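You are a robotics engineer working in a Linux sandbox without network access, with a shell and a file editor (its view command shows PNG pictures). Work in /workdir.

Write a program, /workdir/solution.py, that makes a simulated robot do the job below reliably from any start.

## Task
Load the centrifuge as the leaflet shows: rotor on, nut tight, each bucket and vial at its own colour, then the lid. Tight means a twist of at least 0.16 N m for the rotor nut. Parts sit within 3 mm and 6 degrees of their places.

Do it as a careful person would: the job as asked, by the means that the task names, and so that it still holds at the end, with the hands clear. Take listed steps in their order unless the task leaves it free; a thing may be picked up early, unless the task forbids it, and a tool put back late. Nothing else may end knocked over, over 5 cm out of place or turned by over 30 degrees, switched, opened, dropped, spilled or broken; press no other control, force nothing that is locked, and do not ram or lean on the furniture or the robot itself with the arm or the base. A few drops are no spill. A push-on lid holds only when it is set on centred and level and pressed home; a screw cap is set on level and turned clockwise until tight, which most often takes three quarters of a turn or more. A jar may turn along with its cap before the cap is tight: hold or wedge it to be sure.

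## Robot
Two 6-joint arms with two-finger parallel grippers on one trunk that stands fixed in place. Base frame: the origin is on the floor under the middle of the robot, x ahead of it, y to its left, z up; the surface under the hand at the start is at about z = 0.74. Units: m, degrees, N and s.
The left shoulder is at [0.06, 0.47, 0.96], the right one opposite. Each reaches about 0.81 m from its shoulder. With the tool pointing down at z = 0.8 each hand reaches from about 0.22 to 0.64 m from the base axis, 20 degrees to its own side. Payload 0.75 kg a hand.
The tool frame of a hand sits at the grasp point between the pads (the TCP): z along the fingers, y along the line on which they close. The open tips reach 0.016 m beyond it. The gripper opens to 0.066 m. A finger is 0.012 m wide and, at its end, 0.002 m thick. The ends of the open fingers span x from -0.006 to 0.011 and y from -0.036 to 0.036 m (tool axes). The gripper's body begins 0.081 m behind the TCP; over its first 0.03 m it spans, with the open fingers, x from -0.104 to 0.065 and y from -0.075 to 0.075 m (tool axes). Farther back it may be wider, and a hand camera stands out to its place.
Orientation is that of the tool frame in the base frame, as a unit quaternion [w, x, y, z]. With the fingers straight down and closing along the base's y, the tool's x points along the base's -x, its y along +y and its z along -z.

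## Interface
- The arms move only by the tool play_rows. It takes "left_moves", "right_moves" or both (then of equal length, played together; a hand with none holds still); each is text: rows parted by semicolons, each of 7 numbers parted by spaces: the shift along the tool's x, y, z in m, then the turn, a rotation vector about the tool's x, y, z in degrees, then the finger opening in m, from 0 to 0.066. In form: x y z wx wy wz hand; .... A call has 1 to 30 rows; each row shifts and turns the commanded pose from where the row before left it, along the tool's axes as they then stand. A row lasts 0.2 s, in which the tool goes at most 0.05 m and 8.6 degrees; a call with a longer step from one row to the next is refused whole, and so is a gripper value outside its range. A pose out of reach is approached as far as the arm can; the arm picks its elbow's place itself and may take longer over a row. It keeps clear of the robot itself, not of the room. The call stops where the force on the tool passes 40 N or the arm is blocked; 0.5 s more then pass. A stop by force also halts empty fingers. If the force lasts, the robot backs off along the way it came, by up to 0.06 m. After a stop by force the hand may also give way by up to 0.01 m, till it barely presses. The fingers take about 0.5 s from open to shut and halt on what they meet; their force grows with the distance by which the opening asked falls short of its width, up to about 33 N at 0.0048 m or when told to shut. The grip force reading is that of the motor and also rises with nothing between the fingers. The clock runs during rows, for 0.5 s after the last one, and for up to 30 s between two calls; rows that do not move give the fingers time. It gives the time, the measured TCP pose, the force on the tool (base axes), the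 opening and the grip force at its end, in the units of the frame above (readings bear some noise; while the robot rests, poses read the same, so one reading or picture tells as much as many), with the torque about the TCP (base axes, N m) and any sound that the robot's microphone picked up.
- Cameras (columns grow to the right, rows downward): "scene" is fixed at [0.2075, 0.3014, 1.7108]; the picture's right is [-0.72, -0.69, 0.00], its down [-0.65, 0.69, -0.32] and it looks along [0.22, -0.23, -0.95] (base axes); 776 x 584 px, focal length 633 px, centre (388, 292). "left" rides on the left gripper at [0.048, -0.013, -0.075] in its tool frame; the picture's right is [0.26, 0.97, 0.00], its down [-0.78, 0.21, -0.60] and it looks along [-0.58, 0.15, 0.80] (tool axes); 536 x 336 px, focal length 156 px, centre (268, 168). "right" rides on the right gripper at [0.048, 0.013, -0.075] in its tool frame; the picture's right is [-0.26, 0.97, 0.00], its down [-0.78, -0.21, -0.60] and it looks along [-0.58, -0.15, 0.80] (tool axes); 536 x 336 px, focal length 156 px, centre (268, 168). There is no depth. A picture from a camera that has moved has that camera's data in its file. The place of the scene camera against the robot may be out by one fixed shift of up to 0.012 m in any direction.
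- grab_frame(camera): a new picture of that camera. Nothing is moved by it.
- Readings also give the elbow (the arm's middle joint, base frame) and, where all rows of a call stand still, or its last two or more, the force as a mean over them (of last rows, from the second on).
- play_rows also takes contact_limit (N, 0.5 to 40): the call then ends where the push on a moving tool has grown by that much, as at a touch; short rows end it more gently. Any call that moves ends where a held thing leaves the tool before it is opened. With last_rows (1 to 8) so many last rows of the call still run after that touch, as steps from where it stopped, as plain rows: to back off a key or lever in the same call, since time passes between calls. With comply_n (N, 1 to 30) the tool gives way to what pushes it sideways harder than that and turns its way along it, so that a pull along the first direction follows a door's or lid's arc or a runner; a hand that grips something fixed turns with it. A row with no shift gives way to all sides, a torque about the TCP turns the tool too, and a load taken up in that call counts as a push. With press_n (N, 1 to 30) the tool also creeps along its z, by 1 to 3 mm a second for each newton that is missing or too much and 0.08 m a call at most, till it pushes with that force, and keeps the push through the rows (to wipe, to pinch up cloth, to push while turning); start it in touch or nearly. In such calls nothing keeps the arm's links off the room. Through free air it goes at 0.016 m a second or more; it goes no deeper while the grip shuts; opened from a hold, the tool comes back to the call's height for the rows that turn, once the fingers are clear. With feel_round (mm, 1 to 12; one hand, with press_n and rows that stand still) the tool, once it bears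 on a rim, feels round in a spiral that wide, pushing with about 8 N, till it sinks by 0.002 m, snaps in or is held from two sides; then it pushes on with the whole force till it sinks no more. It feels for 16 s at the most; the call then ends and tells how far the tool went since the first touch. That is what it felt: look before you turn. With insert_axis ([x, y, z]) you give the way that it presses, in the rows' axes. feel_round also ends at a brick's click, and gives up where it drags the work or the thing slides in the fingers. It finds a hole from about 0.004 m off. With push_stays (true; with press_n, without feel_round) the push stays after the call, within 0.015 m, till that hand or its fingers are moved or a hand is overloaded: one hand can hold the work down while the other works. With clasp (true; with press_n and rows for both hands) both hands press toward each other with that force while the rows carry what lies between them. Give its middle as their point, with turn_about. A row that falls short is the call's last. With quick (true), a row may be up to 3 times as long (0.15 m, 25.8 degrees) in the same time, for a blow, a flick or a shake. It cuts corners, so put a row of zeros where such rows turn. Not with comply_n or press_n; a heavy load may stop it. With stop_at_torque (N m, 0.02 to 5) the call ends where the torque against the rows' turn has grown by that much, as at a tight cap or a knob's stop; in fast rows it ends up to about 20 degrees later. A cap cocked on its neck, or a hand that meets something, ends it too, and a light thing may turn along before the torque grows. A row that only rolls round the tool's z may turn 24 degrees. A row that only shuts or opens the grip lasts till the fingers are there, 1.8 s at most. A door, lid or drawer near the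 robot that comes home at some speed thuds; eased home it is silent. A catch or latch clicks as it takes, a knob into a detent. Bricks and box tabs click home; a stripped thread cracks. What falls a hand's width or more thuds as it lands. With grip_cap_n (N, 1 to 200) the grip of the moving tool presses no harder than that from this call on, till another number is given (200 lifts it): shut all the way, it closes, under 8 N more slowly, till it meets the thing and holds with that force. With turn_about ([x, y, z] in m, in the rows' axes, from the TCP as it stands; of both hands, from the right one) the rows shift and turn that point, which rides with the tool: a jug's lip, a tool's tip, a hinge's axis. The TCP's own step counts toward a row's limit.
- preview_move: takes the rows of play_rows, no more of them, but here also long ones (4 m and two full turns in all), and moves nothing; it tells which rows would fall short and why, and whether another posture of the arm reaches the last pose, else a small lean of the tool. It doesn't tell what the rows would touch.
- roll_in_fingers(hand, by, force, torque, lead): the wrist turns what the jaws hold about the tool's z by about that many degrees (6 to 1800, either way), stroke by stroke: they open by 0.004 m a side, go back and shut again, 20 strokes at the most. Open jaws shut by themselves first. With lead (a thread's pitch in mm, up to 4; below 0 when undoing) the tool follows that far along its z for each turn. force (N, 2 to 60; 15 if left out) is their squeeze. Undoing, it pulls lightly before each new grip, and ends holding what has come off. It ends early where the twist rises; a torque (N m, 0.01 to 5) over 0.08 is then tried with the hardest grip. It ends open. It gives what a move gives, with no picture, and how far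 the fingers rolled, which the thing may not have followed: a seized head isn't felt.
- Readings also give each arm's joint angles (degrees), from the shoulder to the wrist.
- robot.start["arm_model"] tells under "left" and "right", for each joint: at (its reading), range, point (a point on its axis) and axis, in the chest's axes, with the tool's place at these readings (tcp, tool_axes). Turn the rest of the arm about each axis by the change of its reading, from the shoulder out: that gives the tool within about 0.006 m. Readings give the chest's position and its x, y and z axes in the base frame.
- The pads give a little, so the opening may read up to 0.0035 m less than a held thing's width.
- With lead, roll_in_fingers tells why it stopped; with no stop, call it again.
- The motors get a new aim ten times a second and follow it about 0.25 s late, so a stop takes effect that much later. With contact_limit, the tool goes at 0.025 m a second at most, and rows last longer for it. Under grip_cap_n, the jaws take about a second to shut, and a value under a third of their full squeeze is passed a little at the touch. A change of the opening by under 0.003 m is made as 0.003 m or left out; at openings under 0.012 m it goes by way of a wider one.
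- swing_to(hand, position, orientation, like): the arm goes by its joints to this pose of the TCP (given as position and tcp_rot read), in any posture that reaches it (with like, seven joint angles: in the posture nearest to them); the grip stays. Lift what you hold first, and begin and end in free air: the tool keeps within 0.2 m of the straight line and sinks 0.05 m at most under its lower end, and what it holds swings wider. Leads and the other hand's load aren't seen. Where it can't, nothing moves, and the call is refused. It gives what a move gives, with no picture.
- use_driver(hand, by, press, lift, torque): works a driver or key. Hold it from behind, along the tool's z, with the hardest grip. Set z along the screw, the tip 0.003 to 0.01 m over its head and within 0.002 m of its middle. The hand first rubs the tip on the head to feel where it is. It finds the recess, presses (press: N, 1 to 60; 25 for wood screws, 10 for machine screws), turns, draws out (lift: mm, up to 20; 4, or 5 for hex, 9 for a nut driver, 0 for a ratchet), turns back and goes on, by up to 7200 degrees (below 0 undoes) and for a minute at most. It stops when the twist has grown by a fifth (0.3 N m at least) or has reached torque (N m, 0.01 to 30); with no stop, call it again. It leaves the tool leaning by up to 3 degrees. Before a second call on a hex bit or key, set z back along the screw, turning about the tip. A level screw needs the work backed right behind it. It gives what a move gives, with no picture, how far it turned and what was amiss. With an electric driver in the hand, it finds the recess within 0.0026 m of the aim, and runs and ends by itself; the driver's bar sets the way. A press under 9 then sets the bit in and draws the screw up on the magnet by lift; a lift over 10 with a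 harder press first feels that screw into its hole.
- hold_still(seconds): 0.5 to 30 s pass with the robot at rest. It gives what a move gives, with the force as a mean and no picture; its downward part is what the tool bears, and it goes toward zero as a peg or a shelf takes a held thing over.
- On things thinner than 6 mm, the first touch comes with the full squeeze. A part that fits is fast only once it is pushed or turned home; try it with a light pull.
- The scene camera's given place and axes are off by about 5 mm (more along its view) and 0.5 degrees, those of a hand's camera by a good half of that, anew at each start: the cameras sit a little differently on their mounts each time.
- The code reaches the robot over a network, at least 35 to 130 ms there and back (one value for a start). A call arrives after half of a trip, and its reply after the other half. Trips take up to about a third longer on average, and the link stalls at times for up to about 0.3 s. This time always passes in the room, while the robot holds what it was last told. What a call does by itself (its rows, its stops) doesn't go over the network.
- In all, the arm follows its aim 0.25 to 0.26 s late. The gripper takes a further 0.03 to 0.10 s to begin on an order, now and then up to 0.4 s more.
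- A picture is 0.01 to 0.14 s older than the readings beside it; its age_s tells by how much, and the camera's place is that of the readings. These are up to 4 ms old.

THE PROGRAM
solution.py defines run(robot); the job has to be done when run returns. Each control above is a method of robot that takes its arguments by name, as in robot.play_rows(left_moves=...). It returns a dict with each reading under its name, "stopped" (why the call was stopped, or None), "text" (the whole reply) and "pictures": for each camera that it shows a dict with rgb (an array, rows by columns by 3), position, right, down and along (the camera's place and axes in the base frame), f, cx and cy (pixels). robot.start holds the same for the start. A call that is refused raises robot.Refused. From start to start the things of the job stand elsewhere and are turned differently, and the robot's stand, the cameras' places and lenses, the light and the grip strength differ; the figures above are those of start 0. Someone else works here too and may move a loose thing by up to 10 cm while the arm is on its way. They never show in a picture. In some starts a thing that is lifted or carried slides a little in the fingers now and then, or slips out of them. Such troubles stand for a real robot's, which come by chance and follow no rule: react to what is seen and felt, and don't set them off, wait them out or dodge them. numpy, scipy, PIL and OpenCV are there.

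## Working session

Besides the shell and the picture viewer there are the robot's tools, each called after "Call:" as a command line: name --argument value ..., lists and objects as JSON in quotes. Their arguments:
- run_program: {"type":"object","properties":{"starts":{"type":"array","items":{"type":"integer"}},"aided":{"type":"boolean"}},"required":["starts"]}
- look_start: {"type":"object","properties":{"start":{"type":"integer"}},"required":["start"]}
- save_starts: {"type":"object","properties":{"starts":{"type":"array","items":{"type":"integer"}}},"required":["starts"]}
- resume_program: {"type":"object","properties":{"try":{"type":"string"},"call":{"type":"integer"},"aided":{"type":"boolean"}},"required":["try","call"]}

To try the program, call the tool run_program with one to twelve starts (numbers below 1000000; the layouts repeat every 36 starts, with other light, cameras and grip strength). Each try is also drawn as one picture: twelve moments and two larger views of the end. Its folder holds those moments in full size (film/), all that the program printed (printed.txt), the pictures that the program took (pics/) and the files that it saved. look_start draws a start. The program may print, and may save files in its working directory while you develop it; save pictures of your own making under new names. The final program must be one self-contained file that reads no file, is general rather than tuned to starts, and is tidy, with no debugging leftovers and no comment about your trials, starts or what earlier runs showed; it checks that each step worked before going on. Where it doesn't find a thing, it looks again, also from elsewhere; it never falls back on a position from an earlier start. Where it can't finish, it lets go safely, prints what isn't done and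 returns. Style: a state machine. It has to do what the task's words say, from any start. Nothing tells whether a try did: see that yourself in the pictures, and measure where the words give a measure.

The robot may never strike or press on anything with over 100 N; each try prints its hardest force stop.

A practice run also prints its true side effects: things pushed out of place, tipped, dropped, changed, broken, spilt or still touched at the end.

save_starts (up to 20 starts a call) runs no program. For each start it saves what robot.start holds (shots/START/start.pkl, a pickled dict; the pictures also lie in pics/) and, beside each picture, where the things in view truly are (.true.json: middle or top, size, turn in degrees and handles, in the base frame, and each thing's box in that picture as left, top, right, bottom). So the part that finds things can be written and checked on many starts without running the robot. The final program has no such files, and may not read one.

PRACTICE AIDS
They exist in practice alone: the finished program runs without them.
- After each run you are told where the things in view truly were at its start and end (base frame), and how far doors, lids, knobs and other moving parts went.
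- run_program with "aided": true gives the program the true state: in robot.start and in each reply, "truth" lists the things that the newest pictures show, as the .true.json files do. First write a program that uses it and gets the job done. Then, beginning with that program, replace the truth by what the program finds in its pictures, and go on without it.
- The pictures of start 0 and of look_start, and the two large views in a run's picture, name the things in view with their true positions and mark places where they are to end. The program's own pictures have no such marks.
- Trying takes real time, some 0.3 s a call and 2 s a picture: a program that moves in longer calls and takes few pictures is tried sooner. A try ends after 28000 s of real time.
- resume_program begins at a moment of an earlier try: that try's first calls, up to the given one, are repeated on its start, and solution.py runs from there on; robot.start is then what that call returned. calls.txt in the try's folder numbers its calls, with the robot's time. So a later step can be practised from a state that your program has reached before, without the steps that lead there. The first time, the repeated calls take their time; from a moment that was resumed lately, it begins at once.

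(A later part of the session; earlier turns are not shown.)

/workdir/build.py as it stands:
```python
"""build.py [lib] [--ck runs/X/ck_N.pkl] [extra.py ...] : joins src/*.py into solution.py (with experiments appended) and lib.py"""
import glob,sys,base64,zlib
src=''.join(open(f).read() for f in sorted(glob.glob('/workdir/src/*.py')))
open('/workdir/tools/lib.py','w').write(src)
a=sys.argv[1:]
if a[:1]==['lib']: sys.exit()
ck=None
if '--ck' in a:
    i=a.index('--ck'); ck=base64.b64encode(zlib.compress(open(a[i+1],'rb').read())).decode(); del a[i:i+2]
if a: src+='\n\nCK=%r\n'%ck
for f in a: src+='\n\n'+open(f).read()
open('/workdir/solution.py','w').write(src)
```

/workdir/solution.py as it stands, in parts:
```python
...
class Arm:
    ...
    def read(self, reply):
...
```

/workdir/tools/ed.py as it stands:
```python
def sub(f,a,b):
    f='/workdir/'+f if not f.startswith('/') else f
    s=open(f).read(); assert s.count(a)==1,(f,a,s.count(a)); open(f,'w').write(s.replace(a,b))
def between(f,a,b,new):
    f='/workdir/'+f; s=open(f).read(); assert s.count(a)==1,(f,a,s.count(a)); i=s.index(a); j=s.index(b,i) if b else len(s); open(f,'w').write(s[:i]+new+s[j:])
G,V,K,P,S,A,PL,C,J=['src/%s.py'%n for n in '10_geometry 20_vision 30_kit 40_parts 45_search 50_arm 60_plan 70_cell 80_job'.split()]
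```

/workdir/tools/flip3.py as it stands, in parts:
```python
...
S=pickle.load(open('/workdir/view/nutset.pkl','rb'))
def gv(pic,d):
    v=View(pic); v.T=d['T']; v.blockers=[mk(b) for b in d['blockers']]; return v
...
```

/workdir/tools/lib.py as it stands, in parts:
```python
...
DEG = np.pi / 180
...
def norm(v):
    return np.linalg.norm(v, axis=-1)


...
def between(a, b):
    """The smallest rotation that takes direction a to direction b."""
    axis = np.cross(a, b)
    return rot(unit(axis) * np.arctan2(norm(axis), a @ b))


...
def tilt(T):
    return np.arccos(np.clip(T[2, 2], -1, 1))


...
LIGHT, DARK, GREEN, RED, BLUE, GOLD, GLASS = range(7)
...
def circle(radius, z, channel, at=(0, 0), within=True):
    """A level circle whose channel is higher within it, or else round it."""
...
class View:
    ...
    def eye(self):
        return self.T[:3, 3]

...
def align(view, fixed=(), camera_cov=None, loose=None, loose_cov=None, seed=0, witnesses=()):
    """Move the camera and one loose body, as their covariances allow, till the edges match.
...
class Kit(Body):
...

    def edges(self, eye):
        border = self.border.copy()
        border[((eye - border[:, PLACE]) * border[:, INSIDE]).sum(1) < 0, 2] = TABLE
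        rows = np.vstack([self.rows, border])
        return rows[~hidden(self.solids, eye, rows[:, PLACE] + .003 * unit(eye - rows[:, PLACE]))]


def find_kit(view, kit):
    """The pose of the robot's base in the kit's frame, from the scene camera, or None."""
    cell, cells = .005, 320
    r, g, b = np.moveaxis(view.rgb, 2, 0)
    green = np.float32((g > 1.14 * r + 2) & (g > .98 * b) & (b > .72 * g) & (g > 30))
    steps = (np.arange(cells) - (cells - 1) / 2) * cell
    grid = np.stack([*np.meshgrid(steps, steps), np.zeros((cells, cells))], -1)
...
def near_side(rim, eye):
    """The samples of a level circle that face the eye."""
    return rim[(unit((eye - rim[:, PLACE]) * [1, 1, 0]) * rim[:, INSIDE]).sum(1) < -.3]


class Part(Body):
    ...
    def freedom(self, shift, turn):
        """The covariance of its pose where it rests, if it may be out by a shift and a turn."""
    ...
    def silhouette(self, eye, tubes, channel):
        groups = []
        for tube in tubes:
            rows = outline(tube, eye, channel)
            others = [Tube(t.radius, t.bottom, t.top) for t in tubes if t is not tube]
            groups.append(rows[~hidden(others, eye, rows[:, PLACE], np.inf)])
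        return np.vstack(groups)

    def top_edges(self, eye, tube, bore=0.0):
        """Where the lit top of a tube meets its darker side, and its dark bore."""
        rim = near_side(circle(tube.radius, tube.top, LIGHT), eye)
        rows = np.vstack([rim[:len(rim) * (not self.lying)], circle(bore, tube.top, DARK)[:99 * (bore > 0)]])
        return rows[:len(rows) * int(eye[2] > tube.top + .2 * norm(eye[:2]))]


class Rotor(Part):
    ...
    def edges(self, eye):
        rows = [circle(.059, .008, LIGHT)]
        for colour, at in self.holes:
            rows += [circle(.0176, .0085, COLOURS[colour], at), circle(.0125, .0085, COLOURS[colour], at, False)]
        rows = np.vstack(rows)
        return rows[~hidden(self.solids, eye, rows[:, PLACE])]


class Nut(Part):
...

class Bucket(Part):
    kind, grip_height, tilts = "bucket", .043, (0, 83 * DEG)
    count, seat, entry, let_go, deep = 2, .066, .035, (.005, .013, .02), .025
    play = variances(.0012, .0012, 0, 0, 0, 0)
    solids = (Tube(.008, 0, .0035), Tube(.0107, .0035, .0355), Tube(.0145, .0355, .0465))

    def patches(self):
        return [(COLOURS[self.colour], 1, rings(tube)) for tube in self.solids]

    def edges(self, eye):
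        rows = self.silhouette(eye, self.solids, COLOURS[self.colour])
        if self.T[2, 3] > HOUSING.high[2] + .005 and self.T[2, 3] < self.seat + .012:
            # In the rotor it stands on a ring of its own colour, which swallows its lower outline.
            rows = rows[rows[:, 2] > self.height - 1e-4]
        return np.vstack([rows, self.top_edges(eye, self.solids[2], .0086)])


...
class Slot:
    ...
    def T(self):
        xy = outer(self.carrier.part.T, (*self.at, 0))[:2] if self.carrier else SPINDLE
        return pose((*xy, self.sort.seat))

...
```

```bash
cd /workdir/tools && cat > /tmp/e.py <<'EOF'
from ed import *
between(P,'''    def edges(self, eye):
        collar, head = self.solids
''','''

class Bucket''','''    def edges(self, eye):
        collar, head = self.solids
        rows = [self.silhouette(eye, self.solids, GOLD), self.top_edges(eye, head, .0032)]
        if eye[2] < -.2 * norm(eye[:2]):
            # From its foot, the collar's side shows as a crescent between two faces; what points up is lit.
            # Little else tells its two ends apart, so the crescent counts threefold.
            upended = tilt(self.T) > 150 * DEG
            side, face = (DARK, LIGHT) if upended else (LIGHT, DARK)
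            rims = [circle(collar.radius, collar.top, side), circle(collar.radius, 0, face)] * 3
            rims += [circle(head.radius, head.bottom, LIGHT)] * upended
            rows += [near_side(np.vstack(rims), eye), circle(.0039, 0, DARK)]
        return np.vstack(rows)
''')
EOF
PYTHONPATH=. python /tmp/e.py && cd .. && python build.py lib && sed -n 107,130p src/40_parts.py && cd tools && cat > nb.py <<'EOF'
import os; os.environ['OMP_NUM_THREADS']=os.environ['OPENBLAS_NUM_THREADS']='1'
from flip3 import *
cv2.setNumThreads(1)
import lib
orig=Nut.top_edges
R=[]
for c in S[int(sys.argv[1])::4]:
    if not c['views'] or tilt(c['T'])>20*DEG: continue
    v=gv(*c['views'][-1]); v.blockers=[b for b in v.blockers if not isinstance(b,Nut)]
    r=[]
    for bore in (.0028,.0032):
        Nut.top_edges=lambda self,eye,tube,b=0,bore=bore: orig(self,eye,tube,bore)
        p=Nut(c['T']); f=align(v,loose=p,loose_cov=p.freedom(.003,10*DEG))
        r+=[f.hits[1],f.samples[1],*(p.T[:2,3]*1000)]
    R.append(r)
R=np.array(R); print(len(R),'share',(R[:,0]/np.maximum(R[:,1],1)).mean(),(R[:,4]/np.maximum(R[:,5],1)).mean(),'shift',np.percentile(norm(R[:,2:4]-R[:,6:8],axis=1),[50,90,100]))
EOF
nproc; (timeout 400 python nb.py 0 & timeout 400 python flip3.py; wait)
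```

```text
class Nut(Part):
    kind, grip_height, tilts, edge_tilt = "rotor nut", .0115, (0, np.pi, 49 * DEG, 90 * DEG), 8 * DEG
    seat, entry, let_go, proud = SEAT + .024, .011, (.002,), .009
    solids = (Tube(.008, 0, .004), Tube(.0126, .004, .016))

    def patches(self):
        return [(GOLD, 1, rings(tube)) for tube in self.solids]

    def edges(self, eye):
        collar, head = self.solids
        rows = [self.silhouette(eye, self.solids, GOLD), self.top_edges(eye, head, .0032)]
        if eye[2] < -.2 * norm(eye[:2]):
            # From its foot, the collar's side shows as a crescent between two faces; what points up is lit.
            # Little else tells its two ends apart, so the crescent counts threefold.
            upended = tilt(self.T) > 150 * DEG
            side, face = (DARK, LIGHT) if upended else (LIGHT, DARK)
            rims = [circle(collar.radius, collar.top, side), circle(collar.radius, 0, face)] * 3
            rims += [circle(head.radius, head.bottom, LIGHT)] * upended
            rows += [near_side(np.vstack(rims), eye), circle(.0039, 0, DARK)]
        return np.vstack(rows)


class Bucket(Part):
    kind, grip_height, tilts = "bucket", .043, (0, 83 * DEG)
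2Traceback (most recent call last):
  File "/workdir/tools/flip3.py", line 25, in <module>
    f=s.find_single(Nut,s.blobs(GOLD),c,30)
  File "/workdir/tools/lib.py", line 872, in find_single
    best = max(best, self.explain(pixel, [(sort, None)]), key=lambda pair: pair[0])
                     ~~~~~~~~~~~~^^^^^^^^^^^^^^^^^^^^^^^
  File "/workdir/tools/lib.py", line 865, in explain
    scored = [(self.verified(gain, part), part) for gain, part in guesses]
               ~~~~~~~~~~~~~^^^^^^^^^^^^
  File "/workdir/tools/lib.py", line 834, in verified
    fit = align(view, loose=part, loose_cov=part.freedom(1.5 * pixel_size, 7 * DEG))
  File "/workdir/tools/lib.py", line 399, in align
    edges = Edges(sights)
  File "/workdir/tools/lib.py", line 327, in __init__
    rows = view.edges_of(body)
  File "/workdir/tools/lib.py", line 294, in edges_of
    rows = placed(body.T, body.edges(inner(body.T, self.eye)))
                          ~~~~~~~~~~^^^^^^^^^^^^^^^^^^^^^^^^^
  File "/workdir/tools/lib.py", line 638, in edges
    rims += [circle(head.radius, head.bottom, LIGHT)] * upended
            ~~~~~~~~~~~~~~~~~~~~~~~~~~~~~~~~~~~~~~~~~~^~~~~~~~~
TypeError: can't multiply sequence by non-int of type 'numpy.bool'
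Traceback (most recent call last):
  File "/workdir/tools/nb.py", line 16, in <module>
    R=np.array(R); print(len(R),'share',(R[:,0]/np.maximum(R[:,1],1)).mean(),(R[:,4]/np.maximum(R[:,5],1)).mean(),'shift',np.percentile(norm(R[:,2:4]-R[:,6:8],axis=1),[50,90,100]))
                                                                                                                                        ~~~~^^^^^^^^^^^^^^^^^^^^^^^^^^
TypeError: norm() got an unexpected keyword argument 'axis'
```

```bash
cd /workdir/tools && cat > /tmp/e.py <<'EOF'
from ed import *
sub(P,'''            rims += [circle(head.radius, head.bottom, LIGHT)] * upended
''','''            if upended:
                rims.append(circle(head.radius, head.bottom, LIGHT))
''')
sub('tools/nb.py','norm(R[:,2:4]','np.linalg.norm(R[:,2:4]')
EOF
PYTHONPATH=. python /tmp/e.py && cd .. && python build.py lib && cd tools && (timeout 400 python nb.py 0 > /tmp/nb.txt 2>&1 & timeout 400 python flip3.py; wait; cat /tmp/nb.txt)
```

```text
135 view 30 search t180 {0: (30, '53/91'), 180: (139, '149/165'), 49: (38, '50/69'), 90: (21, '39/68')}
145 view 21 search t180 {0: (37, '55/85'), 180: (148, '151/156'), 49: (29, '43/66'), 90: (26, '41/65')}
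147 view 26 search t180 {0: (57, '68/85'), 180: (119, '132/153'), 49: (41, '52/69'), 90: (36, '47/64')}
170 view 10 search t0 {0: (16, '40/79'), 180: (85, '99/122'), 49: (15, '36/71'), 90: (18, '31/52')}
173 view 29 search t180 {0: (32, '55/93'), 180: (140, '150/166'), 49: (19, '39/72'), 90: (21, '35/57')}
175 view 36 [] []
265 view 40 search t180 {0: (14, '45/96'), 180: (153, '161/173'), 49: (28, '44/70'), 90: (21, '40/71')}
267 view 35 search t0 {0: (28, '54/96'), 180: (149, '157/169'), 49: (26, '43/71'), 90: (21, '43/79')}
272 view 40 search t180 {0: (62, '72/88'), 180: (119, '137/167'), 49: (37, '49/68'), 90: (26, '40/63')}
276 view 38 search t0 {0: (18, '46/92'), 180: (143, '151/163'), 49: (20, '40/73'), 90: (18, '67/148')}
280 view 43 search t180 {0: (14, '42/88'), 180: (145, '154/168'), 49: (16, '36/68'), 90: (17, '64/142')}
284 view 39 search t0 {0: (30, '54/94'), 180: (136, '148/167'), 49: (23, '43/75'), 90: (36, '79/150')}
298 view 14 search t179 {0: (29, '48/79'), 180: (110, '125/149'), 49: (14, '32/62'), 90: (18, '34/60')}
300 view 15 search t179 {0: (19, '42/79'), 180: (110, '122/142'), 49: (10, '31/65'), 90: (19, '34/58')}
303 view 5 search t179 {0: (45, '50/57'), 180: (60, '66/75'), 49: (22, '36/58'), 90: (17, '28/45')}
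315 view 32 search t179 {0: (35, '43/56'), 180: (108, '110/112'), 49: (27, '35/48'), 90: (16, '29/50')}
318 view 17 search t180 {0: (46, '61/86'), 180: (129, '138/153'), 49: (13, '33/66'), 90: (14, '33/64')}
325 view 17 search t180 {0: (37, '54/82'), 180: (127, '135/148'), 49: (13, '34/68'), 90: (31, '66/123')}
331 view 39 search t53 {0: (17, '44/88'), 180: (144, '151/162'), 49: (15, '36/71'), 90: (24, '67/138')}
334 view 5 search t180 {0: (48, '51/56'), 180: (59, '61/63'), 49: (22, '36/58'), 90: (13, '25/45')}
349 view 33 search t179 {0: (66, '77/95'), 180: (129, '146/174'), 49: (29, '46/74'), 90: (12, '38/80')}
352 view 43 [] []
36 share 0.8978086540573158 0.9231317395550283 shift [0.04 0.09 0.17]
```

```bash
cd /workdir/tools && (timeout 500 python flip4.py 0 > /tmp/f0.txt 2>&1 & timeout 500 python flip4.py 1 > /tmp/f1.txt 2>&1; wait); cat /tmp/f0.txt /tmp/f1.txt | wc -l; cat /tmp/f0.txt /tmp/f1.txt | awk '{t=($4<20)?0:($4<70?49:90); if ($10!=t || $15!=t) print}' | head -40
```

```text
172
026_start181 87 0 10 2 90 55 0 47 90 64 49 40 -7 90 55 0 32 -19
027_start195 49 0 91 1 49 63 0 25 49 61 90 19 -7 49 61 90 19 -7
027_start195 53 0 5 4 49 148 0 49 49 165 0 61 -5 49 55 90 26 -11
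027_start195 69 0 7 4 49 212 0 77 49 221 0 68 -18 49 52 0 21 -14
027_start195 86 0 91 4 49 229 0 62 49 227 0 63 0 49 61 0 19 -10
027_start195 90 0 92 4 49 226 90 64 49 226 0 76 0 49 61 90 21 -15
027_start195 94 0 92 4 49 245 0 75 49 239 90 77 -62 49 58 0 14 -11
027_start220 67 0 93 4 49 167 90 50 49 193 90 60 -111 49 48 90 19 -38
027_start220 72 0 92 1 49 52 90 19 49 50 90 18 -18 49 50 90 18 -18
027_start231 53 0 92 4 49 155 0 56 49 157 0 70 -55 49 57 0 22 -15
032_start578 60 0 24 3 0 111 49 55 0 109 49 60 -40 0 33 49 24 -23
027_start195 55 0 91 4 49 183 0 52 49 206 0 62 -3 49 63 90 20 -12
027_start195 71 0 92 4 49 212 0 82 49 232 0 72 -31 49 63 90 22 -18
027_start195 76 0 5 4 49 202 0 59 49 212 0 62 -12 49 51 0 22 -21
027_start195 105 0 8 4 49 194 0 57 49 190 0 72 -42 49 58 90 20 -4
027_start220 69 0 2 3 49 141 90 34 49 153 90 31 -70 49 44 0 26 -9
027_start231 67 0 3 4 49 136 0 63 49 143 0 66 -14 49 46 0 30 -6
027_start231 141 0 48 4 49 91 90 81 90 231 49 97 31 90 86 49 39 23
027_start231 207 0 91 4 90 71 49 46 90 161 49 53 -16 180 30 90 24 30
028_start362 67 1 20 4 0 208 49 194 0 219 49 201 -19 0 70 49 31 5
032_start578 62 1 22 4 0 153 49 70 0 148 49 76 -84 0 43 49 27 0
```

```bash
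cd /workdir && python build.py && python -c "
import ast;s=open('solution.py').read();ast.parse(s);print(len(s.splitlines()),max(map(len,s.splitlines())))" && grep -nE "open\(|pickle|imwrite|truth|CK=|harness|TODO|debug" solution.py; python -m pyflakes solution.py 2>/dev/null | head; rm -rf src_backup_043; cp -r src src_backup_043; cp solution.py solution_043.py; diff solution_040.py solution.py
```

```text
2022 120
1039:    """One arm: its commands, its readings, and a running estimate of how they differ from the truth."""
528a529,533
> def near_side(rim, eye):
>     """The samples of a level circle that face the eye."""
>     return rim[(unit((eye - rim[:, PLACE]) * [1, 1, 0]) * rim[:, INSIDE]).sum(1) < -.3]
> 
> 
590,591c595
<         rim = circle(tube.radius, tube.top, LIGHT)
<         rim = rim[(unit((eye - rim[:, PLACE]) * [1, 1, 0]) * rim[:, INSIDE]).sum(1) < -.3]
---
>         rim = near_side(circle(tube.radius, tube.top, LIGHT), eye)
618c622
<     kind, grip_height, tilts, edge_tilt = "rotor nut", .0115, (0, 49 * DEG, 90 * DEG), 8 * DEG
---
>     kind, grip_height, tilts, edge_tilt = "rotor nut", .0115, (0, np.pi, 49 * DEG, 90 * DEG), 8 * DEG
620c624
<     solids = (Tube(.0085, 0, .005), Tube(.0126, .005, .016))
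---
>     solids = (Tube(.008, 0, .004), Tube(.0126, .004, .016))
626c630,641
<         return np.vstack([self.silhouette(eye, self.solids, GOLD), self.top_edges(eye, self.solids[1], .0028)])
---
>         collar, head = self.solids
>         rows = [self.silhouette(eye, self.solids, GOLD), self.top_edges(eye, head, .0032)]
>         if eye[2] < -.2 * norm(eye[:2]):
>             # From its foot, the collar's side shows as a crescent between two faces; what points up is lit.
>             # Little else tells its two ends apart, so the crescent counts threefold.
>             upended = tilt(self.T) > 150 * DEG
>             side, face = (DARK, LIGHT) if upended else (LIGHT, DARK)
>             rims = [circle(collar.radius, collar.top, side), circle(collar.radius, 0, face)] * 3
>             if upended:
>                 rims.append(circle(head.radius, head.bottom, LIGHT))
>             rows += [near_side(np.vstack(rims), eye), circle(.0039, 0, DARK)]
>         return np.vstack(rows)
717c732
<     count = 16 if angle else 12 if part.keyed else 1
---
>     count = 16 if 0 < angle < np.pi else 12 if part.keyed else 1
1230a1246
> FROM_BELOW = np.array([-150, -135, -120, 120, 135, 150]) * DEG
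1232,1233c1248,1249
< # The tool's orientations on a part, in that part's frame, for every heading: one on its head at
< # each lean from its axis, then two across its body and two that take it from end to end.
---
> # The tool's orientations on a part, in that part's frame, for every heading: one on its head at each
> # lean from its axis, some on its head from below, two across its body and two from end to end.
1235c1251
<     *(ry(np.pi - lean) for lean in [*LEANS, LEANS[0], LEANS[-1]]), rot(EX * np.pi / 2), rot(-EX * np.pi / 2)]])
---
>     *(ry(np.pi - lean) for lean in [*LEANS, *FROM_BELOW, *LEANS[[0, -1]]]), rot(EX * np.pi / 2), rot(-EX * np.pi / 2)]])
1295c1311,1312
<     heights = [part.grip_height] * len(LEANS) + [.35 * part.height] * 2 + [.5 * part.height] * 2
---
>     heights = [part.grip_height] * len(LEANS) + [part.solids[-1].bottom + .003] * len(FROM_BELOW)
>     heights += [.35 * part.height] * 2 + [.5 * part.height] * 2
1354c1371,1372
<     sight = np.c_[[*np.minimum(((LEANS / DEG - 8) / 22) ** 2, ((LEANS / DEG + 60) / 15) ** 2 + 3), *[np.inf] * 4]]
---
>     sight = np.full((len(HOLDS), 1), np.inf)
>     sight[ON_HEAD, 0] = np.minimum(((LEANS / DEG - 8) / 22) ** 2, ((LEANS / DEG + 60) / 15) ** 2 + 3)
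1842c1860
<             elif not now.lying:
---
>             elif not now.lying and planned[2, 2] > 0:
```

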